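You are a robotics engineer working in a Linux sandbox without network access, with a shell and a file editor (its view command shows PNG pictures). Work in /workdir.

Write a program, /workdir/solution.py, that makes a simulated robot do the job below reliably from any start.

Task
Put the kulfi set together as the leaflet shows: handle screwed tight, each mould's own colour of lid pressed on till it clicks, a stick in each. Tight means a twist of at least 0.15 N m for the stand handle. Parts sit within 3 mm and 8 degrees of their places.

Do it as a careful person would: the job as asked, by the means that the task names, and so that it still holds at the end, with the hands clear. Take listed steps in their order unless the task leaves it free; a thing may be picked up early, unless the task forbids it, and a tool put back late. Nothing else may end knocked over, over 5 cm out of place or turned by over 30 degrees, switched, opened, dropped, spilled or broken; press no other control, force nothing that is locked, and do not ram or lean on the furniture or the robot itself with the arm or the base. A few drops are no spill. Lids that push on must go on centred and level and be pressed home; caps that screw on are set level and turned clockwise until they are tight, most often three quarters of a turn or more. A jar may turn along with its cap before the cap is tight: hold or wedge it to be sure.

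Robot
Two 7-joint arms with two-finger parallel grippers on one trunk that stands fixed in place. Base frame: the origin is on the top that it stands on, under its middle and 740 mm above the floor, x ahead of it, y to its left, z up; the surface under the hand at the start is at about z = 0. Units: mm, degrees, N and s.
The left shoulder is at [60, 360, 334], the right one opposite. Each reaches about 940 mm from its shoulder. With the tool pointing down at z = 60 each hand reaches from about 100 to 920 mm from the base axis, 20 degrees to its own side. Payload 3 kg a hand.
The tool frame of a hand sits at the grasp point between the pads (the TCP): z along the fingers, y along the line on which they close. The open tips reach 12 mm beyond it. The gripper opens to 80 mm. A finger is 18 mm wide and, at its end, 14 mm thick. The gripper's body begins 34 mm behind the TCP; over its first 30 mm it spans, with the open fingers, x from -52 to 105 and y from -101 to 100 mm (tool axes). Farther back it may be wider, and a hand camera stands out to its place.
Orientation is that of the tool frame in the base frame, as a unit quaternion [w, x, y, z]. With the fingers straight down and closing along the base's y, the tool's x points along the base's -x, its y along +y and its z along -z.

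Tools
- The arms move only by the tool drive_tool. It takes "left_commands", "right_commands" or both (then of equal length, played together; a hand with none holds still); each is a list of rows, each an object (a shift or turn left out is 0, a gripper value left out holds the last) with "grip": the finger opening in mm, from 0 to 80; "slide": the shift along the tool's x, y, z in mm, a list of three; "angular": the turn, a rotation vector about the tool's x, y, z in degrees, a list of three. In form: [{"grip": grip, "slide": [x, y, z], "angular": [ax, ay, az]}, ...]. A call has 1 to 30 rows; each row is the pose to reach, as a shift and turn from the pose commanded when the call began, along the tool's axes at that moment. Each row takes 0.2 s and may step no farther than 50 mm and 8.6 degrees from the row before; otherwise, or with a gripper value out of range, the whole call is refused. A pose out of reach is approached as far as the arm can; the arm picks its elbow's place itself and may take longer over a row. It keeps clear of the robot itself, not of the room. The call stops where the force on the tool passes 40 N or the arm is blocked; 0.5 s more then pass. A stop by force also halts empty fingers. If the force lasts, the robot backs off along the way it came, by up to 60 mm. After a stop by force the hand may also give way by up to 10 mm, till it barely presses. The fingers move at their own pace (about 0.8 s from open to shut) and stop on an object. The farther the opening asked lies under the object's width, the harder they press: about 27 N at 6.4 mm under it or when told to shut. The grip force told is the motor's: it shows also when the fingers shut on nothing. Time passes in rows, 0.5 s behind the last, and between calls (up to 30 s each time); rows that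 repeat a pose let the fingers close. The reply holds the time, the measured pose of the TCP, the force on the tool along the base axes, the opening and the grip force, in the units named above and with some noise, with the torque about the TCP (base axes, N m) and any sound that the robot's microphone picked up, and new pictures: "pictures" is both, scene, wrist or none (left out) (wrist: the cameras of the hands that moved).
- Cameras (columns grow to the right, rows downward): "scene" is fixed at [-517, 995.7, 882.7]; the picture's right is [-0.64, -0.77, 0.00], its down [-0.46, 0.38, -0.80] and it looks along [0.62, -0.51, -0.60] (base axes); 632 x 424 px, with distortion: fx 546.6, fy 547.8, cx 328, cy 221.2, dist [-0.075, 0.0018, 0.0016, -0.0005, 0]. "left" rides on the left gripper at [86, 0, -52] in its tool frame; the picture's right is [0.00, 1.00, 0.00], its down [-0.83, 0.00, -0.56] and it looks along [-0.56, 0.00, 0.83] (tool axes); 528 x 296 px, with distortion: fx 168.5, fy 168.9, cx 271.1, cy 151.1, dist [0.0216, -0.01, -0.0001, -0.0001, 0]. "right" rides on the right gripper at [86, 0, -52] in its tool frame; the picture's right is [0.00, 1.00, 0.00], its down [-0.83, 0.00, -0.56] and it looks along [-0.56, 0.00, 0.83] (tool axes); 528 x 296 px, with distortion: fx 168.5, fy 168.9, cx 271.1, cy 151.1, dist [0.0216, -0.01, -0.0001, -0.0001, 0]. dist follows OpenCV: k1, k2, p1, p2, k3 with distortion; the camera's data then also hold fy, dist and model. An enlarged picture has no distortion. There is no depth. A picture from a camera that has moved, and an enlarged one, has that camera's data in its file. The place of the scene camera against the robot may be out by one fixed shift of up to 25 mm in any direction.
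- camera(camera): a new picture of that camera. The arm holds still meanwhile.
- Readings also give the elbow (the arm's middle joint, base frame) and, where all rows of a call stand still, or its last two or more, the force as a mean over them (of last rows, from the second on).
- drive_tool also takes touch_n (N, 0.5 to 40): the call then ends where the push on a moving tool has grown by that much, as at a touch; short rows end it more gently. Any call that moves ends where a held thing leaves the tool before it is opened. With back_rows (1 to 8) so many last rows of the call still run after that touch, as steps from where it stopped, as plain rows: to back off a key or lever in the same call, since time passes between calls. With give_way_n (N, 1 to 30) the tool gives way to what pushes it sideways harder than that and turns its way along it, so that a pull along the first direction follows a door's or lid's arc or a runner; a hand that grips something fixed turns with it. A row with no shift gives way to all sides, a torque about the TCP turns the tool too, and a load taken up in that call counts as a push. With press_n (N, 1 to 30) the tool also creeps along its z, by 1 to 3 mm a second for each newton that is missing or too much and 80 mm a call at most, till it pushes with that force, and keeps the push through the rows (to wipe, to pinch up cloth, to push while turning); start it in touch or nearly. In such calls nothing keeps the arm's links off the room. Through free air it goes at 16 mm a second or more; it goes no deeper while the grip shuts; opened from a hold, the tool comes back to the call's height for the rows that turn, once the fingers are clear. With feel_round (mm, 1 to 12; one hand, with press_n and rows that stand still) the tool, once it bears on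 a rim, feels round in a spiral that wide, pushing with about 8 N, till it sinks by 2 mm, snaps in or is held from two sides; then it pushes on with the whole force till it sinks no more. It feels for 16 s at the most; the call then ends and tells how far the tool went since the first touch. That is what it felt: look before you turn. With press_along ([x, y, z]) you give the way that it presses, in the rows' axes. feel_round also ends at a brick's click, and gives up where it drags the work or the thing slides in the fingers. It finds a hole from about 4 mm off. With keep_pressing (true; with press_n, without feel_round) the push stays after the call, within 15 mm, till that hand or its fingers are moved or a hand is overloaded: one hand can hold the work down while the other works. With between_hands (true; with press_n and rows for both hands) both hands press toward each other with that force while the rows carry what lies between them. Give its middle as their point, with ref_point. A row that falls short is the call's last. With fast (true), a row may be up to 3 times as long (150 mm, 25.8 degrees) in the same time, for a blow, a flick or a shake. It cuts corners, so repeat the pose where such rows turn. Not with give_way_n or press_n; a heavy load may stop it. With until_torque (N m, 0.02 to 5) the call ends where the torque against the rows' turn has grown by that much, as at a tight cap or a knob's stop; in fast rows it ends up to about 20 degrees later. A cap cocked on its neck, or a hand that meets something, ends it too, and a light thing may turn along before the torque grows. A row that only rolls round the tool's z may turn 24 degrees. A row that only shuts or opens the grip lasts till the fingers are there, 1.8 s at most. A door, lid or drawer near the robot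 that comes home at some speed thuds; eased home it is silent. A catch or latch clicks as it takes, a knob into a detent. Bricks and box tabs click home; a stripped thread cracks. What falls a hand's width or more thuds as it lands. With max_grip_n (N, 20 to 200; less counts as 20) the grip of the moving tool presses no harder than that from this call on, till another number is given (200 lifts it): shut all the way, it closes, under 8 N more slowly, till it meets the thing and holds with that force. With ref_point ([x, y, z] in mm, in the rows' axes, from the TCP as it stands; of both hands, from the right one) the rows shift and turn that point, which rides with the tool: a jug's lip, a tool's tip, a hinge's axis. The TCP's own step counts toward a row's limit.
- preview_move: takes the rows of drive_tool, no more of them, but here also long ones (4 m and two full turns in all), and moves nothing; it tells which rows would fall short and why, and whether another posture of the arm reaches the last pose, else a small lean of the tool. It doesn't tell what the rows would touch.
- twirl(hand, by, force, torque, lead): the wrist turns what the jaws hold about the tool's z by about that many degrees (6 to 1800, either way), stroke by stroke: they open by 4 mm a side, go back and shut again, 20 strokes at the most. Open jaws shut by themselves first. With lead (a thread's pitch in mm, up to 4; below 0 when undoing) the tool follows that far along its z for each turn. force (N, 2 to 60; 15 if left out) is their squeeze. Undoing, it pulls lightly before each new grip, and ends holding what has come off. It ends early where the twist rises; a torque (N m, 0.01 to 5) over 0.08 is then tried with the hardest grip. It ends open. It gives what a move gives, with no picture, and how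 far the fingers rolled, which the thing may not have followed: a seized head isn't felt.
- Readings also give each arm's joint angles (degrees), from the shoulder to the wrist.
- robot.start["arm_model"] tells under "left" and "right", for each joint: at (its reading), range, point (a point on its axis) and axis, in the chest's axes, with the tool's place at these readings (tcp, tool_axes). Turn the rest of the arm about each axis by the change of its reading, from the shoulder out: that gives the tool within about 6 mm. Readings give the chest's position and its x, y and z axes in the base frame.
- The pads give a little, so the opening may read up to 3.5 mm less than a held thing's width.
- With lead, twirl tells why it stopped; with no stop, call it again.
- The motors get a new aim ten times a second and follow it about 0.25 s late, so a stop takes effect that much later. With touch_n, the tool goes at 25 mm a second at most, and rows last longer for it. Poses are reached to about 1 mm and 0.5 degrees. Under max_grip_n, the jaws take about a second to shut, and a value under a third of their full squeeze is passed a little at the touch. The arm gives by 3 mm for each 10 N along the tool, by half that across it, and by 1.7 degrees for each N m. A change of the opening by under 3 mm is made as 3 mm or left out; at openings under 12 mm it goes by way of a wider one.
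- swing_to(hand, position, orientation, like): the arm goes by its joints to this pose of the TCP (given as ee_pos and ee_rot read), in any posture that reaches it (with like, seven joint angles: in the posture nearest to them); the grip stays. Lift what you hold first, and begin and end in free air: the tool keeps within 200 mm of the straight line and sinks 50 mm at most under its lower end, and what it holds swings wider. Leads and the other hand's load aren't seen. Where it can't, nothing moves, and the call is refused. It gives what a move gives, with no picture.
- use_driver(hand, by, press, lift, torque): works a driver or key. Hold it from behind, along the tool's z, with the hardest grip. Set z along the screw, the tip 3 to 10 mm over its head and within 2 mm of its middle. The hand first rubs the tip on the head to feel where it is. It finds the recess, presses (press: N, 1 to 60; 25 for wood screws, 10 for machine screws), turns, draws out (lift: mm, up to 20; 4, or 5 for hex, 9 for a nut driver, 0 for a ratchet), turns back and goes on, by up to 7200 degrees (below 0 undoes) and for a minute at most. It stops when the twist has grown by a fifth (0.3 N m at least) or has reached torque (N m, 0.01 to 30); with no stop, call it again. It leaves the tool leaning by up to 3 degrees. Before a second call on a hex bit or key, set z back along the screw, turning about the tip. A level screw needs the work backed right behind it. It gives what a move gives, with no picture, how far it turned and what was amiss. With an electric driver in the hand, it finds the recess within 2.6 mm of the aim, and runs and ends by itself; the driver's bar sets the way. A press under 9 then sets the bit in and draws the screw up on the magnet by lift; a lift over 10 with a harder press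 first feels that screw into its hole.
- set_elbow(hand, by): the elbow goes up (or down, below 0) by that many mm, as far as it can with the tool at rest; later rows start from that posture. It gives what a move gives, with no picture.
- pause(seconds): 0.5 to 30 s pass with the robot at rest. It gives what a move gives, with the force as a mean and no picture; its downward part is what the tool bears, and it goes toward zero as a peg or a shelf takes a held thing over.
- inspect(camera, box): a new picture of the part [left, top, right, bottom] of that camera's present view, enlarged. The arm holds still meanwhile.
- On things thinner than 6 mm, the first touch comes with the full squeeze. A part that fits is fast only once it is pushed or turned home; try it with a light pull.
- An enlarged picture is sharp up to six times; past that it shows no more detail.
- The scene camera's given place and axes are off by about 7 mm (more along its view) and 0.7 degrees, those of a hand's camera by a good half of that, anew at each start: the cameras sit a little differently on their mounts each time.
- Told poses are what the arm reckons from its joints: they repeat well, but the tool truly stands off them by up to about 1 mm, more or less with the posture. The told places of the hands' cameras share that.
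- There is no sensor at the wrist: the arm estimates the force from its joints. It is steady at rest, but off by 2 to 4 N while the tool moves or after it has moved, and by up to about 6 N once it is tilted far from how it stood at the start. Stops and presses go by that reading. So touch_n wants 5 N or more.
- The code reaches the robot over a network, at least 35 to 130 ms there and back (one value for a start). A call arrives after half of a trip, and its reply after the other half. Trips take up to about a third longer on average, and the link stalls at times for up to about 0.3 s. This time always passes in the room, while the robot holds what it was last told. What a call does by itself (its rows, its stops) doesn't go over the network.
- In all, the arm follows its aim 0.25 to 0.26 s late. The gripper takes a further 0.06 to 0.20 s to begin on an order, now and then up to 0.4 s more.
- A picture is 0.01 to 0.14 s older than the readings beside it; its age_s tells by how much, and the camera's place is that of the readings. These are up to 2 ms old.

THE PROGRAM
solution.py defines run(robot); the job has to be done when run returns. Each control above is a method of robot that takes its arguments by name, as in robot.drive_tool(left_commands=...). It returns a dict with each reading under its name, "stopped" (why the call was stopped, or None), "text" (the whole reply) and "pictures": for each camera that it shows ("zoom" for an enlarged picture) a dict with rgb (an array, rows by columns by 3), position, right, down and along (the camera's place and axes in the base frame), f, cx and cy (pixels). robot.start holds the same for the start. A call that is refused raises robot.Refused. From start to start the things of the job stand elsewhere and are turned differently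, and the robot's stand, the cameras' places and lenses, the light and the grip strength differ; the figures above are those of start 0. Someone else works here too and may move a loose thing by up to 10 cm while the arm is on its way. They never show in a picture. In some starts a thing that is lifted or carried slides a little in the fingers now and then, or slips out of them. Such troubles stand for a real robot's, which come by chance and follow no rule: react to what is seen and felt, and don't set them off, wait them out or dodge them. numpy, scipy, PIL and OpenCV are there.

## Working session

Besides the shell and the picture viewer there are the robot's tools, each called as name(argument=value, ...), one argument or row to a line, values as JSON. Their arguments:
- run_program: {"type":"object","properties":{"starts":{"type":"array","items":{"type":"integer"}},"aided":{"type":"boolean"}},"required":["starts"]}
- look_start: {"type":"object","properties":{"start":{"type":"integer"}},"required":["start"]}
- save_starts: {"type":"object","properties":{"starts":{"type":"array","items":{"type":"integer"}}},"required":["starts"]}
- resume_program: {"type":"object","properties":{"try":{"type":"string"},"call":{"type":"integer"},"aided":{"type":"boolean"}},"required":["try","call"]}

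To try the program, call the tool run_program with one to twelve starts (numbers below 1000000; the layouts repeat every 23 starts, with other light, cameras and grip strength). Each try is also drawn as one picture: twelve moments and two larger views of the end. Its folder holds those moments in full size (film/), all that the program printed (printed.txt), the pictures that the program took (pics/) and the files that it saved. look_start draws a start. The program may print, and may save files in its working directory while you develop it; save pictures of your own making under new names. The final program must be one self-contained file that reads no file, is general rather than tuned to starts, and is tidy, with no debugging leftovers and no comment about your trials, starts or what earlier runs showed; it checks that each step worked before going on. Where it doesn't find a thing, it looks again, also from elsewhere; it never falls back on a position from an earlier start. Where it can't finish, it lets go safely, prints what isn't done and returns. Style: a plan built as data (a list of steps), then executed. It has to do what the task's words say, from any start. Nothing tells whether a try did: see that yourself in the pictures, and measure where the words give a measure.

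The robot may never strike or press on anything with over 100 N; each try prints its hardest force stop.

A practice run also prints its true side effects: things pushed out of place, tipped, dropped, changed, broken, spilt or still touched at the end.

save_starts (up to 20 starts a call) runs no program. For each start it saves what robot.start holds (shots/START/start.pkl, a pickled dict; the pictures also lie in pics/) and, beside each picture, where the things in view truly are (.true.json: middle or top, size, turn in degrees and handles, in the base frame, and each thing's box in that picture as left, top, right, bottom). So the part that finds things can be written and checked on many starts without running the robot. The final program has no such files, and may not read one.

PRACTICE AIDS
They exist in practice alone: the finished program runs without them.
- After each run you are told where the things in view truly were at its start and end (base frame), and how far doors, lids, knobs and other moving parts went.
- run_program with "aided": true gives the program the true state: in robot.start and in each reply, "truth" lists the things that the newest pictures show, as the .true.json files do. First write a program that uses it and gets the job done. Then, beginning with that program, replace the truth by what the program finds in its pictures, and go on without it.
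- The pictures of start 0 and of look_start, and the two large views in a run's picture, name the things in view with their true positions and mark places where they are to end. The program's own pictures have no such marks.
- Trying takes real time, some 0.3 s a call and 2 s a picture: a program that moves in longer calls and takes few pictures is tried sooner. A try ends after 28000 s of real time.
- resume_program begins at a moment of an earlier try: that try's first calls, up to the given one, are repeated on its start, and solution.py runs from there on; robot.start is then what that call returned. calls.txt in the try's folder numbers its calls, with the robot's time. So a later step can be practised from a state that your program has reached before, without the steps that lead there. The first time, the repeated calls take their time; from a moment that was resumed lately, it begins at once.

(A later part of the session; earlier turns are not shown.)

```bash
cd /workdir && cat src/b_vision.py
```

```text
# --------------------------------------------------------------------------------------- vision

class View:
    """A picture of the hand's camera, with the hand as it was when the picture was taken."""

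    def __init__(self, picture, mount, in_hand, gap):
        self.picture, self.gap = picture, round(gap)
        self.told = np.eye(4)
        self.told[:3] = np.transpose([picture[key] for key in ('right', 'down', 'along', 'position')])
        self.camera, self.hand = self.told @ mount, self.told @ inv(in_hand)
        self.size = np.array(picture['rgb'].shape[1::-1])

    def image(self):
        return cv2.GaussianBlur(self.picture['rgb'].astype(np.float32), (0, 0), 0.7)

    @property
    def eye(self):
        return self.camera[:3, 3]

    def project(self, points):
        x, y, z = np.moveaxis(moved(inv(self.camera), points), -1, 0)
        x, y, lens = x / np.maximum(z, 1), y / np.maximum(z, 1), self.picture
        if 'dist' in lens:
            r2 = np.minimum(x * x + y * y, 4)
            stretch = 1 + r2 * (lens['dist'][0] + r2 * lens['dist'][1])
            x, y = x * stretch, y * stretch
        pixels = np.stack([lens['f'] * x + lens['cx'], lens.get('fy', lens['f']) * y + lens['cy']], -1)
        return np.where(z[..., None] > 1, pixels, -10)

    def shows(self, points):
        pixels = self.project(points)
        return ((pixels > 3) & (pixels < self.size - 4)).all(-1)

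    def sample(self, points, image=None):
        """The colours at a 2-D array of points."""
        pixels = self.project(points).astype(np.float32)
        if image is None:
            return cv2.remap(self.image, pixels, None, cv2.INTER_LINEAR, borderMode=cv2.BORDER_REPLICATE)
        return cv2.remap(image, pixels, None, cv2.INTER_LINEAR)

    def in_sight(self, points, owners=(), others=()):
        """Which points are not hidden by the hand, by the things that they lie on, or by others."""
        span = norm(self.eye - points, axis=1, keepdims=True)
        steps = np.minimum(np.r_[1:6, 7:span.max():3], span - 20)
        rays = points[:, None] + steps[..., None] * unit(self.eye - points)[:, None]
        clear = distance_to(fingers(self.gap) + PALM[:1], moved(inv(self.hand), rays)) > 1.5
        clear &= distance_to(owners, rays) > -0.3
        for other in others:
            if other.distance(rays[::4, ::4]).min() < 20:
                clear &= other.distance(rays) > 1.2
        return clear.all(1)

    def outline(self, things, others):
        """The visible edge points of things, and for each the direction across its edge."""
        points, tangents = map(np.concatenate, zip(*(thing.edges(self.eye) for thing in things)))
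        keep = self.shows(points) & self.in_sight(points, things, others)
        return points[keep], unit(np.cross(tangents, self.eye - points))[keep]

    def snap(self, points, normals, reach):
        """How far along each normal the picture has its edge, and how sure that is (0 to 1)."""
        step = 0.1
        offsets = np.arange(-reach - 1, reach + 1.01, step)
        colours = self.sample(points[:, None] + offsets[:, None] * normals[:, None])
        slope = norm(gaussian_filter1d(colours, 0.25 / step, axis=1, order=1), axis=2) / step
        peak = slope[:, 10:-10].argmax(1) + 10
        before, top, after = (slope[np.arange(len(peak)), peak + k] for k in (-1, 0, 1))
        fraction = np.clip((before - after) / np.minimum(before - 2 * top + after, -1e-6) / 2, -1, 1)
        sure = top ** 2 / (top ** 2 + 12 ** 2) * (top >= np.maximum(before, after))
        return offsets[peak] + step * fraction, sure


def fit(view, things, others, frame, search, spread):
    """Move things together till their edges lie on the picture's. Returns the share of edges that do.

    `search` and `spread` each hold three shifts along and three turns about the axes of `frame`:
    how far to search, and how far the things are likely to be off.
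    """
    start = [thing.T for thing in things]

    def displace(by):
        for thing, T in zip(things, start):
            thing.T = frame @ pose(by[:3], by[3:]) @ inv(frame) @ T

    def local_outline():
        points, normals = view.outline(things, others)
        return moved(inv(frame), points), normals @ frame[:3, :3]

    points, normals = local_outline()
    if len(points) < 12:
        return 0.0
    levers = [1, 1, 1] + [np.radians(norm(np.cross(e, points), axis=1).max()) for e in np.eye(3)]
    ranges = [np.linspace(-s, s, 2 * int(np.ceil(s * lever / 1.5)) + 1) for s, lever in zip(search, levers)]
    trials = np.array(list(itertools.product(*ranges)))
    few = slice(None, None, len(points) // 150 + 1)
    scores = []
    for batch in np.array_split(trials, len(trials) // 2000 + 1):
        turns = Rotation.from_rotvec(batch[:, 3:], degrees=True).as_matrix().transpose(0, 2, 1)
        sides = [view.sample(moved(frame, (points + s * normals)[few] @ turns + batch[:, None, :3]))
                 for s in (-0.9, 0.9)]
        contrast = norm(sides[0] - sides[1], axis=2)
        scores.append((contrast / (contrast + 15)).mean(1))
    doubt = 0.004 * norm(trials / spread, axis=1)
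    by = trials[(np.concatenate(scores) - doubt).argmax()]

    for reach in (1.2, 0.8, 0.6):
        displace(by)
        points, normals = local_outline()
        if len(points) < 12:
            return 0.0
        offsets, sure = view.snap(moved(frame, points), normals @ frame[:3, :3].T, reach)
        slopes = np.c_[normals, np.radians(np.cross(points - by[:3], normals))]
        stiffness, change = 1 / np.square(spread), np.zeros(6)
        for _ in range(6):
            misfit = offsets - slopes @ change
            weights = sure / (1 + (misfit / (reach / 3)) ** 2) * 600 / len(points)
            change = np.linalg.solve(slopes.T * weights @ slopes + np.diag(stiffness),
                                     slopes.T * weights @ offsets - stiffness * by)
        by = by + change
    displace(by)
    return float((sure * (abs(offsets - slopes @ change) < 0.35)).mean())


def solve_mount(sightings):
    """The camera's offset from its told pose, from (view, holder pose) pairs of one standing holder."""
    seen = []
    for view, T in sightings:
        points, normals = view.outline([Thing('holder', T)], [])
        offsets, sure = view.snap(points, normals, 0.6)
        rays = points + offsets[:, None] * normals - view.eye
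        planes = unit(np.cross(rays, np.cross(normals, rays))) @ view.camera[:3, :3]
        seen.append((view.told, moved(inv(T), points), planes * sure[:, None]))

    def misfit(x):
        mount, T = pose(x[:3], x[3:6]), sightings[0][1] @ pose(x[6:9], x[9:])
        gaps = [(moved(inv(told @ mount) @ T, points) * planes).sum(1) for told, points, planes in seen]
        return np.concatenate(gaps + [0.05 * x[:3], 0.3 * x[3:6]])

    x = least_squares(misfit, np.zeros(12), loss='soft_l1', f_scale=0.2).x
    return pose(x[:3], x[3:6])


COLOURS = ('pink', 'green', 'yellow', 'white', 'black', 'wood', 'table')


def colour_maps(image, table):
    """How well each pixel matches each of COLOURS (0 to 1), judged against the table's colour."""
    red, green, blue = np.moveaxis(np.log((image + 8) / (table + 8)), -1, 0)
    u, v, light = red - green, blue - green, (red + green + blue) / 3
    pink, yellow = ramp(u + v, 0.12, 0.24), ramp(0.25 * light - v, 0.27, 0.38) * ramp(u, -0.4, -0.25)
    plain = ramp(abs(u + v), 0.2, 0.1)
    maps = [pink, ramp(u, -0.3, -0.5) * ramp(u + v, -0.3, -0.5), yellow,
            ramp(v - u, 0.16, 0.28) * ramp(light, -0.1, 0.2) * plain,
            ramp(light, 0.1, -0.3) * ramp(v - u, 0.14, 0.28) * plain,
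            ramp(0.4 * light - v, 0.1, 0.2) * ramp(u, -0.2, -0.12) * (1 - yellow),
            ramp(abs(u), 0.16, 0.1) * ramp(abs(v - 0.2 * light), 0.14, 0.08)]
    return np.stack(maps, -1).astype(np.float32)


class Overview:
    """Wide pictures merged into level layers of colour, in which the things are looked for."""
    CELL = 3.0
    X, Y = np.meshgrid(np.arange(-300, 900, CELL), np.arange(-450, 1000, CELL), indexing='ij')

    def __init__(self, views, held=()):
        self.views = views
        floor = self.points(0)[150:290:4, 120:390:4]
        self.table = np.median(np.concatenate([view.sample(floor)[view.shows(floor)] for view in views]), 0)
        free = self.free_pixels(views[-1], held)
        self.maps = [np.dstack([colour_maps(view.image, self.table) * free[..., None], free]) for view in views]
        self.layer, self.bare = functools.lru_cache(None)(self.layer), functools.lru_cache(None)(self.bare)

    @staticmethod
    def free_pixels(view, held):
        """The part of a picture that the hand and its load leave free."""
        lens, (width, height) = view.picture, view.size
        u, v = np.meshgrid(np.arange(4, width, 8), np.arange(4, height, 8))
        rays = unit(np.stack([u - lens['cx'], v - lens['cy'], lens['f'] + 0 * u], -1).reshape(-1, 3))
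        free = view.in_sight(moved(view.camera, 240 * rays), others=held).reshape(u.shape)
        return cv2.resize(cv2.erode(free.astype(np.float32), None), (width, height))

    def points(self, z):
        return np.stack([self.X, self.Y, z + 0 * self.X], -1)

    def layer(self, z):
        points = self.points(z)
        total = sum(np.dstack([view.sample(points, maps[..., :4].copy()), view.sample(points, maps[..., 4:].copy())])
                    for view, maps in zip(self.views, self.maps))
        return dict(zip(COLOURS, np.moveaxis(total[..., :-1] / (total[..., -1:] + 0.3), -1, 0).copy()))

    def match(self, thing, heights):
        """For each cell, how well the thing would fit there: its colour inside it, and none around it."""
        cells = int(norm(thing.shape.bounds, axis=1).max() / self.CELL) + 6
        x, y = self.CELL * np.mgrid[-cells:cells + 1, -cells:cells + 1]
        score = 0
        for z in heights:
            inside = thing.distance(np.stack([x, y, z + 0 * x], -1)) < 0
            gap = self.CELL * cv2.distanceTransform((~inside).astype(np.uint8), cv2.DIST_L2, 5)
            around = (gap > 3.5) & (gap < 13)
            kernel = (inside / inside.sum() - around / around.sum()).astype(np.float32)
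            score = score + cv2.filter2D(self.layer(z)[thing.colour], -1, kernel)
        return score / len(heights)

    def likeness(self, thing):
        """How well the thing's silhouette is filled with its colour, and its surround is not (0 to 1)."""
        total = seen = 0
        for view, maps in zip(self.views, self.maps):
            skin = thing.skin
            u, v = view.project(skin[view.shows(skin)]).round().astype(int).T
            inside = np.zeros(maps.shape[:2], np.uint8)
            inside[v, u] = 1
            inside = cv2.morphologyEx(inside, cv2.MORPH_CLOSE, None)
            around = cv2.dilate(inside, None, iterations=4) > cv2.dilate(inside, None)
            if len(u) > 0.7 * len(skin) and maps[v, u, -1].mean() > 0.7:
                colour = maps[..., COLOURS.index(thing.colour)]
                total += colour[inside > 0].mean() * (1 - colour[around].mean()) ** 2
                seen += 1
        return total / (seen + 0.2)

    def guesses(self, kind, colour, stances, heights, taken):
        """The few places, clear of what is `taken`, where such a thing fits best; each with its likeness."""
        scores = np.array([self.match(Thing(kind, T, colour), heights) for T in stances])
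        best = scores.max(0) * (self.bare(150) > 0.25)
        found = []
        for _ in range(40):
            i, j = np.unravel_index(best.argmax(), best.shape)
            if len(found) == 8 or best[i, j] < 0.12:
                break
            thing = Thing(kind, pose((self.X[i, j], self.Y[i, j], 0)) @ stances[scores[:, i, j].argmax()], colour)
            if not overlaps(thing, taken):
                found.append((self.likeness(thing), thing))
            best[np.hypot(self.X - self.X[i, j], self.Y - self.Y[i, j]) < 25] = 0
        return found

    def bare(self, radius):
        """For each cell, the share of bare table within `radius` of it."""
        disc = cv2.getStructuringElement(cv2.MORPH_ELLIPSE, (2 * int(radius / self.CELL) + 1,) * 2)
        return cv2.filter2D(self.layer(2)['table'], -1, disc.astype(np.float32) / disc.sum())
```

```bash
cd /workdir && cat src/c_arm.py
```

```text
# -------------------------------------------------------------------------------------- the arm

def hand_pose(place, yaw, tilt=0.0):
    """The fingers point down; with a tilt above zero, the camera's side of the hand is lifted."""
    return pose(place, (0, 0, yaw)) @ pose(turn=(0, 180 + tilt, 0))


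def polar(T):
    """Azimuth, radius and height about the shoulder; then yaw against the azimuth, roll and tilt."""
    out = T[:3, 3] - SHOULDER
    yaw, roll, pitch = Rotation.from_matrix(T[:3, :3]).as_euler('ZXY', degrees=True)
    return np.array([bearing(out), norm(out[:2]), T[2, 3], wrapped(yaw - bearing(out), -45), roll,
                     wrapped(pitch - 180)])


def from_polar(c):
    T = pose(SHOULDER * (1, 1, 0) + c[1] * direction(c[0]) + (0, 0, c[2]))
    T[:3, :3] = Rotation.from_euler('ZXY', (c[0] + c[3], c[4], c[5] + 180), degrees=True).as_matrix()
    return T


def eased(steps):
    """Shares of a way that takes so many full steps, with a gentle start and stop."""
    count = int(np.ceil(steps)) + 2
    speeds = np.minimum(np.minimum(np.arange(count) + 1, count - np.arange(count)), 3)
    return np.cumsum(speeds) / speeds.sum()


def sweep(start, end, step=42.0, turn=7.5):
    """Poses from start to end, in an arc about the shoulder."""
    a, b = polar(start), polar(end)
    d = b - a
    length = norm([np.radians(d[0]) * max(a[1], b[1]), d[1], d[2]])
    angle = norm([d[0] + d[3], d[4], d[5]])
    return [from_polar(a + share * d) for share in eased(max(length / step, angle / turn))]


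def leeway(T):
    """Roughly how far the elbow and the wrist's roll are from their limits; below zero if past them."""
    axis = T[:3, 2]
    heel = T[:3, 3] - 207 * axis
    to_elbow = SHOULDER + (0, 0, 300) - heel
    wrist = heel + 88 * unit(to_elbow - (to_elbow @ axis) * axis)
    roll = wrapped(bearing(T[:3, 1]) - 90 - bearing(heel - SHOULDER), -45)
    span = norm(wrist - SHOULDER)
    return min(span - 218, 690 - span, 3 * (roll + 170), 3 * (80 - roll))


class Arm:
    """Drives one arm by absolute poses. `aim` is the pose commanded, `pose` the one measured."""

    def __init__(self, robot, side):
        self.robot, self.side = robot, side
        self.load = self.hold = None
        self.read(robot.start)
        self.aim, self.adrift = self.pose, True
        self.lens, self.mount = robot.start['pictures'][side], np.eye(4)
        self.in_hand = inv(self.pose) @ View(self.lens, self.mount, np.eye(4), self.gap).told

    def read(self, reply):
        w, x, y, z = reply[f'{self.side}_ee_rot']
        self.pose = pose(reply[f'{self.side}_ee_pos'], Rotation.from_quat((x, y, z, w)).as_rotvec(degrees=True))
        self.gap, self.joints = reply[f'{self.side}_finger_gap'], reply[f'{self.side}_joint angles']
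        self.twist = reply[f'{self.side}_wrist_torque'][2]
        self.elbow, self.text = reply[f'{self.side}_elbow'][2], reply.get('text', '')
        if self.load:
            self.load.T = self.pose @ self.hold
        return reply.get('stopped')

    def rows(self, path):
        rows, last = [], np.zeros(3)
        for T in path:
            step = inv(self.aim) @ T
            turn = Rotation.from_matrix(step[:3, :3]).as_rotvec(degrees=True)
            last = min(turn, turn - 360 * unit(turn), key=lambda option: norm(option - last))
            rows.append({'slide': step[:3, 3].tolist(), 'angular': last.tolist()})
        return rows

    def can_follow(self, path):
        rows = self.rows(path)[::-(len(path) // 30 + 1)][::-1]
        return 'fall short' not in self.robot.preview_move(**{f'{self.side}_commands': rows})['text']

    def drive(self, path, gap=None, **options):
        """Follow the poses, one a row. Returns why the arm stopped early, or None."""
        while path:
            rows = self.rows(path[:30])
            jumps = norm(np.diff([row['angular'] for row in rows], axis=0), axis=1) > 8.5
            rows = rows[:jumps.argmax() + 1] if jumps.any() else rows
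            if gap is not None:
                rows[0]['grip'] = gap
            stopped = self.read(self.robot.drive_tool(**{f'{self.side}_commands': rows}, **options))
            self.aim, path = path[len(rows) - 1], path[len(rows):]
            if stopped or norm(self.aim[:3, 3] - self.pose[:3, 3]) > 12:
                self.aim, self.adrift = self.pose, True
                return stopped or 'fell short'
        return None

    def follow(self, path, gap=None, **options):
        stopped = self.drive(path, gap, **options)
        if stopped:
            raise Trouble(f'the arm stopped: {stopped}')

    def move(self, goal, **options):
        self.follow(sweep(self.aim, goal), **options)

    def grip(self, gap, **options):
        self.read(self.robot.drive_tool(**{f'{self.side}_commands': [{'grip': gap}]}, **options))

    def settle(self):
        """Lift an elbow that has sagged. Where stops have left the arm's own aim off ours, command ours anew."""
        if self.elbow < 570:
            self.read(self.robot.set_elbow(hand=self.side, by=150))
        if self.adrift or norm(self.aim[:3, 3] - self.pose[:3, 3]) > 1.5:
            self.adrift = False
            x, y, z, w = Rotation.from_matrix(self.aim[:3, :3]).as_quat().tolist()
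            self.read(self.robot.swing_to(hand=self.side, position=self.aim[:3, 3].tolist(),
                                          orientation=[w, x, y, z], like=list(self.joints)))

    def view(self, picture):
        return View(picture, self.mount, self.in_hand, self.gap)

    def look(self):
        return self.view(self.robot.camera(camera=self.side)['pictures'][self.side])

    def look_at(self, things, margin=12):
        """An enlarged picture that holds the things."""
        wide = self.view(self.lens)
        wide.camera = self.pose @ self.in_hand @ self.mount
        pixels = wide.project(np.concatenate([thing.skin for thing in things]))
        low = np.clip(pixels.min(0) - margin, 0, wide.size - 50)
        high = np.clip(pixels.max(0) + margin, low + 50, wide.size)
        reply = self.robot.inspect(camera=self.side, box=[int(edge) for edge in (*low, *high)])
        return self.view(reply['pictures']['zoom'])


# ------------------------------------------------------------------------------------- planning

class Room:
    """Measures how near the hand, with its load, comes to things."""

    def __init__(self, things, gap, load=()):
        self.cloud = np.concatenate([thing.skin for thing in things])
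        self.solids, self.load = fingers(round(gap)) + PALM + [CAMERA] + list(load), load
        self.corners = np.concatenate([part.corners for part in PALM + [CAMERA]] + [t.skin for t in load])

    def clearance(self, T):
        points = moved(inv(T), self.cloud)
        points = points[(abs(points - (0, 0, -70)) < (140, 120, 215)).all(1)]
        return min(distance_to(self.solids, points).min(initial=30), moved(T, self.corners)[:, 2].min() - 3)

    def sight(self, T, target):
        """How near anything comes to the line from the hand's camera to the target."""
        line = moved(T, np.array([86.0, 0, -52])) - target
        along = np.clip((self.cloud - target) @ line / (line @ line), 0.15, 1)
        return norm(self.cloud - target - along[:, None] * line, axis=1).min()

    def rate(self, T, hover, target, least):
        """The cost of coming straight down to T: infinite if it can't be done with `least` to spare."""
        _, _, _, yaw, roll, tilt = polar(T)
        reach = min(leeway(T), leeway(raised(T, hover)))
        if reach < 0 or abs(roll) > 7 or not -55 < tilt < 68:
            return np.inf
        gap = self.clearance(T)
        if gap >= least:
            gap = min(gap, *(self.clearance(raised(T, height)) for height in (15, 35, hover)))
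        if gap < least:
            return np.inf
        hidden = max(0, 14 - self.sight(raised(T, hover), target))
        return max(0, 10 - gap) + max(0, 25 - reach) / 6 + hidden / 4 + abs(yaw + 10) / 80 + abs(tilt) / 12

    def route(self, start, goal):
        """A way up, across and down that is clear of things and no higher than it has to be."""
        a, b = polar(start), polar(goal)
        detours = [(0.5, 0.5, 0.5), (1, 0, 0), (0, 1, 1), (0.5, 0, 0), (0.5, 1, 1), (1, 0, 1), (0, 1, 0)]
        for margin, z in itertools.product((12, 3), np.arange(max(a[2], b[2]), 460, 20)):
            if min(self.clearance(raised(T, z - T[2, 3])) for T in (start, goal)) < margin:
                continue
            for around, out, turn in detours:
                via = a + (b - a) * (around, out, 0, turn, turn, turn)
                stops = [a, b] if around == out == turn else [a, via, b]
                stops = [from_polar(np.r_[c[:2], z, c[3:]]) for c in stops]
                across = (T for leg in zip(stops, stops[1:]) for T in sweep(*leg, 12, 5))
                if all(leeway(T) >= 0 and self.clearance(T) >= margin for T in across):
                    stops = [start] + stops + [goal]
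                    return [T for p, q in zip(stops, stops[1:]) if not np.allclose(p, q, atol=1e-3)
                            for T in sweep(p, q)] or [goal]
        return None
```

```bash
cd /workdir && sed -n 1,420p src/d_job.py
```

```text
# -------------------------------------------------------------------------------------- the job

Part = namedtuple('Part', 'grip ledge width force tilt hover entry')
PARTS = {  # height of the grasp, of the face under the fingertips; the grasp's width and force; the most
    # tilt of the hand while fitting it; how far over its place it is measured, and first meets anything
    'base': Part(44, 10, 21, 40, 0, 0, 0),
    'holder': Part(20, 4, 28, 40, 55, 55, 30),
    'handle': Part(82, 0, 30, 40, 5, 50, 6),
    'mould': Part(85, 0, 37.5, 20, 30, 85, 42),
    'lid': Part(24, 13, 13.6, 30, 5, 60, 11),
    'stick': Part(116, 0, 6, 20, 55, 115, 90),
}
SEARCHES = [  # the poses in which a thing may rest, and the heights at which it is looked for
    ('base', [pose()], [2]),
    ('holder', [spin(a) for a in range(0, 60, 5)], [2]),
    ('block', [spin(a) for a in range(0, 180, 3)], [38]),
    ('handle', [pose()], [8, 38, 80]),
    ('handle', [spin(a) @ SHAPES['handle'].lying for a in range(0, 360, 10)], [14]),
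    ('mould', [pose()], [8, 38, 80]),
    ('mould', [spin(a) @ SHAPES['mould'].lying for a in range(0, 360, 10)], [16]),
    ('lid', [pose()], [8]),
    ('stick', [spin(a) @ SHAPES['stick'].lying for a in range(0, 180, 3)], [3]),
]
PATTERN = ('pink', 'green', 'yellow') * 2  # anticlockwise, from the seat on the leaflet's right
KIT = [('base', 'white'), ('holder', 'white'), ('block', 'wood'), ('handle', 'black')]
KIT += [(kind, colour) for kind in ('mould', 'lid') for colour in PATTERN] + [('stick', 'wood')] * 6
HOLDER_ON_BASE, HANDLE_ON_STUD, HANDLE_HOME, MOULD_ON_BASE, LID_ON_MOULD, STICK_IN_LID = 44, 70, 66, 6, 75, -71
STATIONS = [(70, 340, 320, 0, 0, 35), (30, 400, 320, 0, 0, 15), (5, 340, 320, 0, 0, 38),
            (-40, 400, 320, 0, 0, 15), (-62, 340, 320, 0, 0, 35), (-62, 340, 320, -70, 0, 20)]
MORE_STATIONS = [(-45, 500, 340, -30, 0, 20), (-25, 290, 300, 0, 0, 45), (0, 460, 360, 0, 0, 15),
                 (40, 290, 300, 0, 0, 45), (50, 480, 320, 0, 0, 15), (85, 330, 300, 0, 0, 35)]
TILTS = (0, 15, 25, 35, 45, 52)
HOVER, PRESS = 60, 7
DETOUR = 20
LIKELY, SURE = 0.25, 0.3


def heading(thing):
    """The bearing of a standing thing's x axis, or of a lying thing's top end."""
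    return bearing(thing.T[:3, 2 if thing.fallen else 0])


def ranked(options):
    """The options, each led by its cost, that can be done at all; the cheapest first."""
    return sorted((option for option in options if option[0] < np.inf), key=lambda option: option[0])


class Job:
    def __init__(self, robot):
        self.robot, self.arm = robot, Arm(robot, 'left')
        self.leaflet = self.block = self.overview = None
        self.stand = {}  # the base and what is fitted on it, by kind or by (kind, seat)
        self.loose, self.decoys, self.bound_for = [], [], []
        self.turned = 0

    # ---- moving

    def things(self, but=()):
        known = FIXTURES + [self.leaflet, self.block, *self.stand.values(), *self.loose]
        return [thing for thing in known if thing and thing not in but]

    def carried(self):
        return [self.arm.load] if self.arm.load else []

    def go(self, goals, hover=0, gap=None):
        """Go over the first of the goals that the arm can both get over and come down to."""
        arm = self.arm
        load = [Thing(thing.kind, arm.hold) for thing in self.carried()]
        room = Room(self.things(), max(arm.gap, gap or 0), load)
        for goal in itertools.islice(goals, 12):
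            above = raised(goal, hover)
            path = room.route(arm.aim, above)
            if path and arm.can_follow(path + [goal]):
                arm.follow(path, gap)
                arm.settle()
                return goal
        raise Trouble('no way there')

    # ---- looking

    def survey(self):
        """Look round from above and take stock; look closely at what is new, and from elsewhere for what is missing."""
        views, known, first, self.decoys = [], list(self.loose), not self.overview, []
        for stations in (STATIONS, MORE_STATIONS):
            for station in sorted(stations, reverse=polar(self.arm.aim)[0] > 0):
                try:
                    self.go([from_polar(station)], gap=None if self.arm.load else 80)
                    views.append(self.arm.look())
                except Trouble:
                    self.check_load()
            if not views:
                continue
            self.overview = Overview(views, self.carried())
            for _ in range(12):
                missing = self.take_stock(known)
                new = next((thing for thing in self.loose if thing not in known and (thing.fallen or not first)), None)
                if not new:
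                    break
                (known if self.examine(new) else self.decoys).append(new)
            if not missing:
                return

    def track(self, lead, group, height):
        """Follow things that stand together, if the overview has their lead at another place."""
        stances = [pose((0, 0, lead.place[2]), (0, 0, heading(lead) + turn)) for turn in range(-30, 31, 5)]
        taken = FIXTURES + [self.leaflet] * bool(self.leaflet)
        for likeness, guess in self.overview.guesses(lead.kind, lead.colour, stances, [height], taken)[:1]:
            if norm(guess.place - lead.place) > 12 and likeness > self.overview.likeness(lead) + 0.15:
                shift = guess.T @ inv(lead.T)
                for thing in group:
                    thing.T = shift @ thing.T

    def take_stock(self, known=()):
        """Find the things in the overview. Returns what is missing."""
        overview = self.overview
        self.loose = [thing for thing in self.loose if thing.kind == 'stick' and not thing.fallen and thing in known]
        if not self.leaflet:
            stances = [spin(a) for a in range(-90, 91, 3)]
            feet = overview.guesses('leaflet foot', 'white', stances, [2], FIXTURES)
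            self.leaflet = Thing('leaflet', feet[0][1].T) if feet else None
        if self.stand:
            lead = self.stand.get('holder', self.stand['base'])
            self.track(lead, self.stand.values(), lead.place[2] + 2)
        if self.block:
            self.track(self.block, [self.block] + self.loose, 38)
        taken, missing = self.things(), list(KIT)
        for thing in taken + self.carried():
            if (thing.kind, thing.colour) in missing:
                missing.remove((thing.kind, thing.colour))
        guesses = [(likeness - 0.25 * thing.fallen * (kind != 'stick'), thing)
                   for kind, stances, heights in SEARCHES for colour in COLOURS
                   if (kind, colour) in missing and (self.block or kind != 'stick')
                   for likeness, thing in overview.guesses(kind, colour, stances, heights, taken)]
        guesses += [(LIKELY, thing) for thing in self.last_resorts()]
        for likeness, thing in sorted(guesses, key=lambda guess: -guess[0]):
            thing = next((other for other in known if other.resembles(thing)), thing)
            if (likeness < LIKELY or (thing.kind, thing.colour) not in missing or overlaps(thing, self.things())
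                    or any(decoy.resembles(thing) for decoy in self.decoys)):
                continue
            missing.remove((thing.kind, thing.colour))
            if thing.kind == 'base':
                self.stand['base'] = thing
            elif thing.kind == 'block':
                self.block = thing
                self.loose += [Thing('stick', thing.T @ hole, 'wood') for hole in BLOCK_HOLES]
                missing = [item for item in missing if item[0] != 'stick']
            else:
                self.loose.append(thing)
        return missing

    def last_resorts(self):
        """Where a thing may be that the overview doesn't show: at its place on the stand, or in the block."""
        holes = [self.block.T @ hole for hole in BLOCK_HOLES] if self.block else []
        sticks = [Thing('stick', T, 'wood') for T in holes]
        return self.bound_for + [stick for stick in sticks if not any(map(stick.resembles, self.loose))]

    def examine(self, thing):
        """Look closely at a thing from above. Returns whether it is there; tells a lying thing's ends apart."""
        try:
            self.look_over(thing.middle, 200)
        except Trouble:
            return False
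        view, frame = self.arm.look_at([thing], 22), pose(thing.middle)
        turn = 14 * (thing.fallen or thing.kind == 'holder')
        others = [other for other in self.things() + self.carried() if other is not thing]
        results = []
        for end in (0, 180) if thing.fallen else (0,):
            trial = Thing(thing.kind, frame @ spin(end) @ inv(frame) @ thing.T)
            quality = fit(view, [trial], others, frame, (14, 14, 0, 0, 0, turn), (9, 9, 1, 1, 1, turn + 0.01))
            results.append((quality, trial.T))
        quality, T = max(results, key=lambda result: result[0])
        if quality >= SURE:
            thing.T = T
        return quality >= SURE

    def measure(self, view, things, search, spread, frame=None):
        """Fit things to a picture, together; they stay where they were if it doesn't show them."""
        before = [thing.T for thing in things]
        frame = pose(things[0].middle) if frame is None else frame
        if fit(view, things, self.things(but=things) + [t for t in self.carried() if t not in things],
               frame, search, spread) < SURE:
            for thing, T in zip(things, before):
                thing.T = T
            return False
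        return True

    def measure_standing(self, view, things, reach=8.0, turn=0.0):
        return self.measure(view, things, (reach, reach, 0, 0, 0, turn),
                            (reach, reach, 0.4, 0.02, 0.02, turn + 0.01))

    def measure_load(self):
        """Find how the load sits in the fingers now; it may have slid or swung."""
        arm, thing = self.arm, self.arm.load
        self.check_load()
        frame = pose(arm.pose[:3, 3], (0, 0, bearing(arm.pose[:3, 1]) - 90))
        twist = 3 if thing.kind == 'holder' else 0
        for margin, search, spread in ((12, (3, 1, 5, 0, 5, twist), (1.2, 0.4, 2, 0.4, 2, twist + 0.01)),
                                       (70, (9, 0, 18, 0, 32, 0), (5, 0.4, 9, 0.4, 12, twist + 0.01))):
            view = arm.look_at([thing], margin)
            if self.measure(view, [thing], search, spread, frame):
                arm.hold = inv(view.hand) @ thing.T
                return
        raise Trouble(f'the {thing} is not to be seen in the fingers')

    def look_over(self, target, distance, yaws=(0, -30, 30, -60, 60, -90), tilts=(0, 15, 30, 45)):
        """Put the camera at a distance from the target, facing it."""
        room, goals = Room(self.things(), 80), []
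        for tilt, yaw in itertools.product(tilts, yaws):
            T = hand_pose((0, 0, 0), bearing(target - SHOULDER) + yaw, tilt)
            T = pose(target - moved(T @ self.arm.in_hand, np.array([0, -0.1, 1]) * distance)) @ T
            if leeway(T) >= 0 and room.clearance(T) > 20:
                goals.append(T)
        self.go(goals, gap=80)

    def look_over_stand(self, distance=190):
        """Measure the base and the holder on it from above."""
        base, holder = self.stand['base'], self.stand.get('holder')
        self.look_over(base.place + (0, 0, 44 if holder else 0), distance)
        self.measure_stand(self.arm.look_at([base, holder or base]), 10, 8 if holder else 30)

    def measure_stand(self, view, reach, turn):
        base, holder = self.stand['base'], self.stand.get('holder')
        lead = holder or base
        before = lead.T
        if not self.measure_standing(view, [lead], reach, turn):
            raise Trouble('the stand is not where it was')
        for thing in self.stand.values():
            if thing is not lead:
                thing.T = lead.T @ inv(before) @ thing.T

    # ---- handling

    def check_load(self):
        arm = self.arm
        if arm.load and not -4.5 < arm.gap - PARTS[arm.load.kind].width < 2.5:
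            lost, arm.load = arm.load, None
            raise Trouble(f'the {lost} is not in the fingers')

    def grasp_pose(self, thing, yaw, tilt):
        part = PARTS[thing.kind]
        along, ledge = (min(part.grip, thing.shape.height - 8), 0) if thing.fallen else (part.grip, part.ledge)
        point = moved(thing.T, np.array([0, 0, along]))
        tips = 11.5 * np.cos(np.radians(tilt)) + 9 * abs(np.sin(np.radians(tilt)))
        point[2] = max(point[2], thing.skin[:, 2].min() + ledge + tips + 0.8)
        return hand_pose(point, yaw, tilt)

    def grasps(self, thing, but=()):
        """The ways to take hold of a thing, each with its cost, the best first."""
        room = Room(self.things(but=[thing, *but]), PARTS[thing.kind].width + 12)
        if thing.fallen:
            ways = itertools.product((-27, -15) + TILTS, heading(thing) + np.array([0, 180]))
        elif thing.kind == 'holder':
            ways = itertools.product(TILTS, heading(thing) + np.arange(30, 360, 60))
        else:
            ways = itertools.product(TILTS, range(0, 360, 12))
        poses = [self.grasp_pose(thing, yaw, tilt) for tilt, yaw in ways]
        return ranked((room.rate(T, HOVER, T[:3, 3], 1.5), T) for T in poses)

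    def placings(self, thing, hold, target, but=()):
        """The poses of the hand that bring a thing, so held, to the target; each with its cost, the best first."""
        part = PARTS[thing.kind]
        room = Room(self.things(but=[thing, *but]), part.width + 7)
        poses = [target @ spin(angle) @ inv(hold) for angle in range(0, 360, 60 if thing.kind == 'holder' else 6)]
        return ranked((room.rate(T, part.hover, target[:3, 3] + (0, 0, part.entry), 1), T) for T in poses)

    def take_hold(self, thing, goals, measure):
        """Go over the thing, measure it, come down and shut the fingers on it."""
        arm, part = self.arm, PARTS[thing.kind]
        goal = self.go(goals, HOVER, part.width + 12)
        yaw = bearing(goal[:3, 1]) - 90 - heading(thing)
        measure()
        goal = self.grasp_pose(thing, heading(thing) + yaw, polar(goal)[5])
        arm.follow(sweep(arm.aim, raised(goal, 28)))
        arm.follow([raised(goal, height) for height in (22, 16, 10, 5, 2, 0)], touch_n=10)
        arm.grip(0, max_grip_n=part.force)
        if not -4.5 < arm.gap - part.width < 2.5:
            self.let_go(part.width + 12)
            raise Trouble(f'the fingers missed the {thing}')

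    def let_go(self, gap, rise=HOVER):
        self.arm.load = None
        self.arm.grip(gap)
        self.arm.move(raised(self.arm.aim, rise))

    def pick(self, thing, goals):
        arm = self.arm

        def measure():
            turn = 6 * (thing.fallen or thing.kind == 'holder')
            if not self.measure_standing(arm.look_at([thing]), [thing], turn=turn):
                self.loose.remove(thing)
                raise Trouble(f'the {thing} is not where it was')

        self.take_hold(thing, goals, measure)
        self.loose.remove(thing)
        arm.load, arm.hold = thing, inv(arm.pose) @ thing.T
        arm.hold[1, 3] = 0
        arm.follow(sweep(arm.aim, raised(arm.aim, 55 if thing.kind == 'stick' else 25), step=12))
        self.check_load()

    def lower(self, goal, entry):
        """Feel the way down to the goal. Returns how far over it the hand met something."""
        arm, heights = self.arm, [entry + 5]
        while heights[-1] > -7:
            heights.append(heights[-1] - (4.5 if 20 < heights[-1] < entry - 6 else 1.5))
        arm.follow(sweep(arm.aim, raised(goal, heights[0]), step=20))
        arm.drive([raised(goal, height) for height in heights[1:]], touch_n=7)
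        self.check_load()
        height = arm.pose[2, 3] - goal[2, 3]
        arm.aim = raised(goal, height)
        return height

    def free_spots(self, near, size, avoid):
        """Places on the bare table, in easy reach and well clear of things."""
        points = self.overview.points(2)[::3, ::3]
        radius = norm((points - SHOULDER)[..., :2], axis=-1)
        room = np.minimum(distance_to(self.things(), points), self.leaflet.distance(points) - 40)
        for place in avoid:
            room = np.minimum(room, norm((points - place)[..., :2], axis=-1) - 86)
        room -= size
        cost = 0.05 * norm(points - near, axis=-1) + np.maximum(0, 60 - room) + abs(radius - 400) / 15
        cost[(radius < 325) | (radius > 600) | (room < 8) | (self.overview.bare(150)[::3, ::3] < 0.4)] = np.inf
        for _ in range(8):
            spot = points.reshape(-1, 3)[cost.argmin()] * (1, 1, 0)
            if cost.min() < np.inf:
                yield pose(spot, (0, 0, bearing(spot - SHOULDER)))
            cost[norm(points - spot, axis=-1) < 45] = np.inf

    def set_down(self, avoid=()):
        """Put the load on a free spot of the table: upright if it can be, else lying so that it can be righted."""
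        arm, thing = self.arm, self.arm.load
        stances = [(pose(), thing.shape.radius)] * (thing.kind != 'stick') + [(thing.shape.lying, 60)]
        goals = (T for stance, size in stances for spot in self.free_spots(thing.place, size, avoid)
                 for _, T in self.placings(thing, arm.hold, spot @ stance)[:2])
        spot = self.go(goals, 30) @ arm.hold
        self.measure_load()
        self.lower(self.steer(spot), 6)
        thing.T = spot @ spin(bearing((inv(spot) @ thing.T)[:3, 0]))
        self.loose.append(thing)
        self.let_go(PARTS[thing.kind].width + 12)

    def steer(self, target, period=None):
        """The pose of the hand that brings the load to the target with the least turn about its axis."""
        off = bearing((inv(target) @ self.arm.aim @ self.arm.hold)[:3, 0])
        return target @ spin(off if period is None else period * round(off / period)) @ inv(self.arm.hold)

    def fetch(self, kind, colour, target, but=()):
        """Take up a part so that it can be brought to the target, by way of a free spot if need be."""
        arm, part = self.arm, PARTS[kind]
        self.bound_for = [Thing(kind, target, colour)]

        def fitting_cost(thing, hold):
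            """What it takes to fit a thing so held: DETOUR for each time that it must be put down first."""
            tilt = polar(target @ inv(hold))[5]
            options = self.placings(thing, hold, target, but) if abs(tilt) <= part.tilt else []
            return options[0][0] if options else DETOUR * (1 if -55 < tilt < 68 else 2)

        for _ in range(4):
            if arm.load and (arm.load.kind, arm.load.colour) == (kind, colour):
                if fitting_cost(arm.load, arm.hold) < DETOUR:
                    return
            if arm.load:
                self.set_down()
            options, costs = [], {}
            for thing in [thing for thing in self.loose if (thing.kind, thing.colour) == (kind, colour)]:
                for cost, T in self.grasps(thing):
                    hold = inv(T) @ thing.T
                    tilt = round(polar(target @ inv(hold))[5])
                    if tilt not in costs:
                        costs[tilt] = fitting_cost(thing, hold)
                    options.append((cost + costs[tilt] - DETOUR * thing.fallen, thing, T))
            if not options:
                raise Trouble(f'no {kind} can be taken')
            options = ranked(options)
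            self.pick(options[0][1], [T for _, thing, T in options if thing is options[0][1]])
        raise Trouble(f'the {kind} cannot be brought to its place')

    def line_up(self, target, supports, measure):
        """Hold the load over its place and measure both. Returns the pose of the hand that puts it there."""
        arm, thing = self.arm, self.arm.load
        part = PARTS[thing.kind]
        for _ in range(3):
            options = self.placings(thing, arm.hold, target(), supports)
            if thing.kind == 'handle':
                options.sort(key=lambda option: abs(polar(option[1])[3] - 50))
            self.go((T for _, T in options), part.hover)
            self.measure_load()
            measure(arm.look_at(supports))
            goal = self.steer(target(), 60 if thing.kind == 'holder' else None)
            change = inv(arm.aim) @ raised(goal, part.hover)
            if lean(change) < 3 and norm(change[:3, 3]) < 7:
                return goal
        raise Trouble(f'the {thing} does not stay put in the fingers')

    def bring(self, target, supports, measure, rests=(-3, 2.5)):
        """Carry the load over its place and lower it till it rests there."""
        arm, thing = self.arm, self.arm.load
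        part = PARTS[thing.kind]
        for nudge in ((0, 0, 0), (0, 0, 0), (1.2, 0, 0), (-0.6, 1, 0), (-0.6, -1, 0)):
            goal = pose(nudge) @ self.line_up(target, supports, measure)
            arm.move(raised(goal, part.hover))
            if rests[0] < self.lower(goal, part.entry) < rests[1]:
                return goal
            arm.move(raised(goal, part.hover))
        raise Trouble(f'the {thing} does not go into its place')

    def leave(self, key, target):
        """Let go of the load in its place on the stand, and rise."""
        thing = self.stand[key] = self.arm.load
        thing.T = target @ spin(bearing((inv(target) @ thing.T)[:3, 0]))
        self.let_go(PARTS[thing.kind].width + 7)
        return thing

    def confirm(self, key, sway=0.0):
        """See that a part stands where it was left."""
        thing = self.stand[key]
        frame = pose((*thing.place[:2], 92))
        before = thing.T
        seen = self.measure(self.arm.look_at([thing]), [thing], (3, 3, 0, sway, sway, 0),
                            (1.5, 1.5, 0.7, sway + 0.4, sway + 0.4, 0.01), frame)
```

```bash
cd /workdir && sed -n 421,900p src/d_job.py
```

```text
        if not seen or norm((inv(frame) @ thing.T @ inv(before) @ frame)[:3, 3]) > 3.5:
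            del self.stand[key]
            raise Trouble(f'the {thing} is not in its place')

    # ---- the steps

    def park_right_arm(self):
        arm = Arm(self.robot, 'right')
        for goal in (np.r_[arm.aim[:2, 3], 430], np.array([295, -275, 700])):
            way = goal - arm.aim[:3, 3]
            arm.follow([pose(share * way) @ arm.aim for share in eased(norm(way) / 45)])

    def find_parts(self):
        self.survey()
        if not (self.leaflet and self.block and self.stand):
            raise Trouble('the leaflet, the sticks or the base is not to be seen')

    def calibrate(self):
        """Learn how the camera sits on the hand, from the holder seen from several sides."""
        arm, sightings = self.arm, []
        holder = next((thing for thing in self.loose if thing.kind == 'holder'), None)
        if not holder:
            raise Trouble('the holder is not to be seen')
        for distance, yaws, tilts in ((320, (0, -25, 25), (0, 15, 30)), (220, (60, 40, 20), (0, 15, 30)),
                                      (220, (0, -20, 20), (25, 15)), (220, (-75, -55, -95), (0, 15, 30)),
                                      (220, (-140, -120, -100), (0, 15, 30))):
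            self.look_over(holder.place, distance, yaws, tilts)
            view = arm.look_at([holder], 16)
            if not self.measure(view, [holder], (12, 12, 0, 0, 0, 4), (9, 9, 4, 1, 1, 4)):
                raise Trouble('the holder is not where it was')
            sightings.append((view, holder.T))
            holder.T = upright(raised(holder.T, -holder.place[2]))
        if np.ptp([T[:2, 3] for _, T in sightings], axis=0).max() > 14:
            raise Trouble('the holder was moved')
        arm.mount = solve_mount(sightings)
        self.leaflet, self.block, self.stand, self.loose = None, None, {}, []
        self.overview = Overview([View(old.picture, arm.mount, arm.in_hand, old.gap) for old in self.overview.views])
        self.take_stock()

    def work_spot(self, least, wanted):
        """The best place for the stand at `least` so far from the arm, and the loose things in the way there."""
        start = self.stand['base'].place
        others = self.things(but=self.stand.values())
        movable = [thing for thing in self.loose if thing.kind != 'stick' or thing.fallen]
        points = self.overview.points(2)[::2, ::2].reshape(-1, 3)
        radius = norm((points - SHOULDER)[:, :2], axis=1)
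        keep = (radius > least) & (radius < 515) & (self.overview.bare(150)[::2, ::2].ravel() > 0.3)
        keep &= norm(points - start, axis=1) < 400
        points, radius = points[keep], radius[keep]
        ways = start + (0, 0, 2) + np.linspace(0.2, 1, 17)[:, None, None] * (points - start) * (1, 1, 0)
        blocked = np.array([t.distance(ways).min(0) < (83 if t.kind == 'holder' else 93) for t in movable])
        cost = 60 * blocked.sum(0) + 0.03 * norm(points - start, axis=1) + 0.2 * np.maximum(0, wanted - radius)
        cost += 0.6 * np.maximum(0, 150 - self.leaflet.distance(points))
        cost += sum(0.4 * np.maximum(0, (125 if t.kind == 'lid' else 105) - t.distance(points))
                    for t in self.loose if t.kind != 'holder')
        for thing in others:
            if thing not in movable:
                cost += 1000 * (thing.distance(ways).min(0) < min(88, thing.distance(start + (0, 0, 2)) - 1))
        best = cost.argmin()
        return points[best] * (1, 1, 0), [thing for thing, hit in zip(movable, blocked[:, best]) if hit]

    def slide_stand(self, least, wanted):
        """Slide the stand, by its post or its hub, to where the hand can work on it."""
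        arm, base = self.arm, self.stand['base']
        top = self.stand.get('holder', base)
        if arm.load:
            self.set_down()
        self.look_over_stand()
        if norm((base.place - SHOULDER)[:2]) > wanted:
            return
        spot, in_the_way = self.work_spot(least, wanted)
        for thing in in_the_way:
            self.pick(thing, [T for _, T in self.grasps(thing)])
            self.set_down(avoid=np.linspace(base.place, spot, 9))
        for _ in range(4):
            way = (spot - base.place) * (1, 1, 0)
            if norm(way) < 8:
                return
            room = Room(self.things(but=[base, top]), 44)

            def share_of_way(T):
                steps = ((s, pose(s * way) @ T) for s in np.linspace(0.1, 1, 10))
                return next((s - 0.1 for s, U in steps if room.rate(U, HOVER, U[:3, 3], 6) == np.inf), 1)

            grasps = ranked((cost - 10 * share_of_way(T), T) for cost, T in self.grasps(top, [base])[:30])
            self.take_hold(top, [T for _, T in grasps], lambda: self.measure_stand(arm.look_at([top]), 6, 4))
            way, before = (spot - base.place) * (1, 1, 0) * share_of_way(arm.aim), arm.pose
            stopped = arm.drive([pose(share * way) @ raised(arm.aim, 1) for share in eased(norm(way) / 14)])
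            for thing in {base, top}:
                thing.T = pose((arm.pose - before)[:3, 3] * (1, 1, 0)) @ thing.T
            self.let_go(PARTS[top.kind].width + 12)
            if stopped:
                raise Trouble(f'the stand does not slide: {stopped}')
            self.look_over_stand()
        raise Trouble('the stand does not get to the work spot')

    def seat_holder(self):
        arm, base = self.arm, self.stand['base']
        if arm.load:
            self.set_down()
        self.look_over_stand()
        target = raised(base.T, HOLDER_ON_BASE)
        self.fetch('holder', 'white', target, [base])
        self.bring(lambda: target, [base], lambda view: None)
        self.leave('holder', target).T = target
        self.look_over_stand()

    def turn_handle(self, most=360):
        """One clockwise stroke, pressing so that the stand holds still. Returns whether it took a firm twist."""
        arm, handle = self.arm, self.stand['handle']
        start, axis = arm.aim, pose(handle.place)
        arm.follow([raised(start, -depth) for depth in (2, 4.5, PRESS)])
        rest, stroke = arm.twist, min(most, polar(start)[3] + 160)
        path = [raised(axis @ spin(-angle) @ inv(axis) @ start, -PRESS - angle / 360)
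                for angle in stroke * eased(stroke / (8.3 if stroke > 60 else 3))]
        stopped = arm.drive(path, until_torque=0.33)
        firm = 'torque' in stopped if stopped else arm.twist - rest > 0.22
        self.turned += polar(start)[3] - polar(arm.pose)[3]
        if not stopped:
            arm.follow([raised(arm.aim, PRESS)])
        height = max(HANDLE_HOME, HANDLE_ON_STUD - self.turned / 360)
        handle.T = raised(self.stand['holder'].T, height - HOLDER_ON_BASE)
        self.let_go(PARTS['handle'].width + 12, 35)
        return firm

    def start_handle(self):
        holder = self.stand['holder']

        def target():
            return raised(holder.T, HANDLE_ON_STUD - HOLDER_ON_BASE)

        self.fetch('handle', 'black', target(), [holder])
        self.bring(target, [holder], lambda view: self.measure_stand(view, 6, 3))
        self.stand['handle'], self.arm.load, self.turned = self.arm.load, None, 0
        self.turn_handle()

    def tighten_handle(self):
        """Turn till a stroke takes a firm twist, and a short one after it does so again."""
        arm, holder, handle = self.arm, self.stand['holder'], self.stand['handle']
        firm = 0
        for _ in range(16):
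            yaw = bearing(handle.place - SHOULDER) + 68
            self.go([self.grasp_pose(handle, yaw, 0)], 35, PARTS['handle'].width + 12)
            self.measure_stand(arm.look_at([holder, handle]), 6, 30)
            if firm == 2:
                break
            goal = self.grasp_pose(handle, yaw, 0)
            arm.follow(sweep(arm.aim, raised(goal, 20)) + [raised(goal, height) for height in (12, 5, 0)])
            arm.grip(0, max_grip_n=PARTS['handle'].force)
            firm = firm + 1 if self.turn_handle(20 if firm else 360) else 0
        else:
            raise Trouble('the handle does not get tight')
        holder.T = holder.T @ spin(60 * round((heading(self.leaflet) - 90 - heading(holder)) / 60))

    def put_mould(self, seat):
        holder = self.stand['holder']

        def target():
            return holder.T @ pose(SEATS[seat] + (0, 0, MOULD_ON_BASE - HOLDER_ON_BASE))

        self.fetch('mould', PATTERN[seat], target())
        self.bring(target, [holder], lambda view: self.measure_stand(view, 6, 3))
        self.leave(('mould', seat), target())
        self.confirm(('mould', seat))

    def put_on(self, kind, colour, support, height, rests):
        """Bring a lid or a stick to its place on the part that takes it."""
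        def target():
            top = moved(support.T, np.array([0, 0, support.shape.height]))
            return pose(top + (0, 0, height - support.shape.height))

        def measure(view):
            frame = pose(moved(support.T, np.array([0, 0, support.shape.height])))
            if not self.measure(view, [support], (4, 4, 0, 0, 0, 0), (2, 2, 0.4, 0.2, 0.2, 0.01), frame):
                raise Trouble('the stand is not where it was')

        self.fetch(kind, colour, target(), [support])
        return self.bring(target, [support], measure, rests), target()

    def put_lid(self, seat):
        arm = self.arm
        goal, target = self.put_on('lid', PATTERN[seat], self.stand['mould', seat], LID_ON_MOULD, (-2, 5))
        clicked = 'snap' in arm.text
        for force in (20, 28):
            if not clicked:
                arm.drive([raised(arm.aim, -depth) for depth in range(1, 17)], touch_n=force)
                clicked = 'snap' in arm.text
                arm.aim = raised(goal, arm.pose[2, 3] - goal[2, 3])
        if not clicked:
            arm.move(raised(goal, HOVER))
            raise Trouble('the lid does not click')
        self.leave(('lid', seat), target)
        self.confirm(('lid', seat))

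    def put_stick(self, seat):
        _, target = self.put_on('stick', 'wood', self.stand['lid', seat], STICK_IN_LID, (-5, 4))
        self.leave(('stick', seat), target)
        self.confirm(('stick', seat), sway=4)

    def stand_back(self):
        self.go([from_polar(station) for station in STATIONS[1:]], gap=80)

    # ---- when things go wrong

    def recover(self):
        arm = self.arm
        try:
            self.check_load()
        except Trouble as trouble:
            print(trouble)
        if arm.aim[2, 3] < 200:
            arm.drive(sweep(arm.aim, raised(arm.aim, HOVER)))
        self.survey()

    def give_up(self):
        """Put down what is in the hand and leave the hand clear."""
        for action in ([self.set_down] if self.arm.load else []) + [self.stand_back]:
            try:
                action()
            except (Trouble, self.robot.Refused) as trouble:
                print(trouble)


# ------------------------------------------------------------------------------------- the plan

Step = namedtuple('Step', 'name action arguments', defaults=[()])
PLAN = [
    Step('lift the right arm out of the way', Job.park_right_arm),
    Step('find the parts', Job.find_parts),
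    Step('calibrate the camera', Job.calibrate),
    Step('slide the base clear of the arm', Job.slide_stand, (200, 220)),
    Step('seat the holder on the base', Job.seat_holder),
    Step('slide the stand into easy reach', Job.slide_stand, (365, 385)),
    Step('start the handle on its stud', Job.start_handle),
    Step('screw the handle tight', Job.tighten_handle),
    *[Step(f'stand a {colour} mould in seat {k + 1}', Job.put_mould, (k,)) for k, colour in enumerate(PATTERN)],
    *[Step(f'press a {colour} lid on mould {k + 1}', Job.put_lid, (k,)) for k, colour in enumerate(PATTERN)],
    *[Step(f'put a stick in lid {k + 1}', Job.put_stick, (k,)) for k in range(6)],
    Step('take the hand clear', Job.stand_back),
]
TRIES = 4


def run(robot):
    job, to_do, failures = Job(robot), list(PLAN), dict.fromkeys(PLAN, 0)
    while to_do and failures[to_do[0]] < TRIES:
        step = to_do[0]
        try:
            if failures[step]:
                job.recover()
            step.action(job, *step.arguments)
            to_do.pop(0)
        except (Trouble, robot.Refused) as trouble:
            print(f'{step.name}: {trouble}')
            failures[step] += 1
    if to_do:
        job.give_up()
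        print('Not done: ' + '; '.join(step.name for step in to_do))
    else:
        print('The kulfi set is put together.')
```

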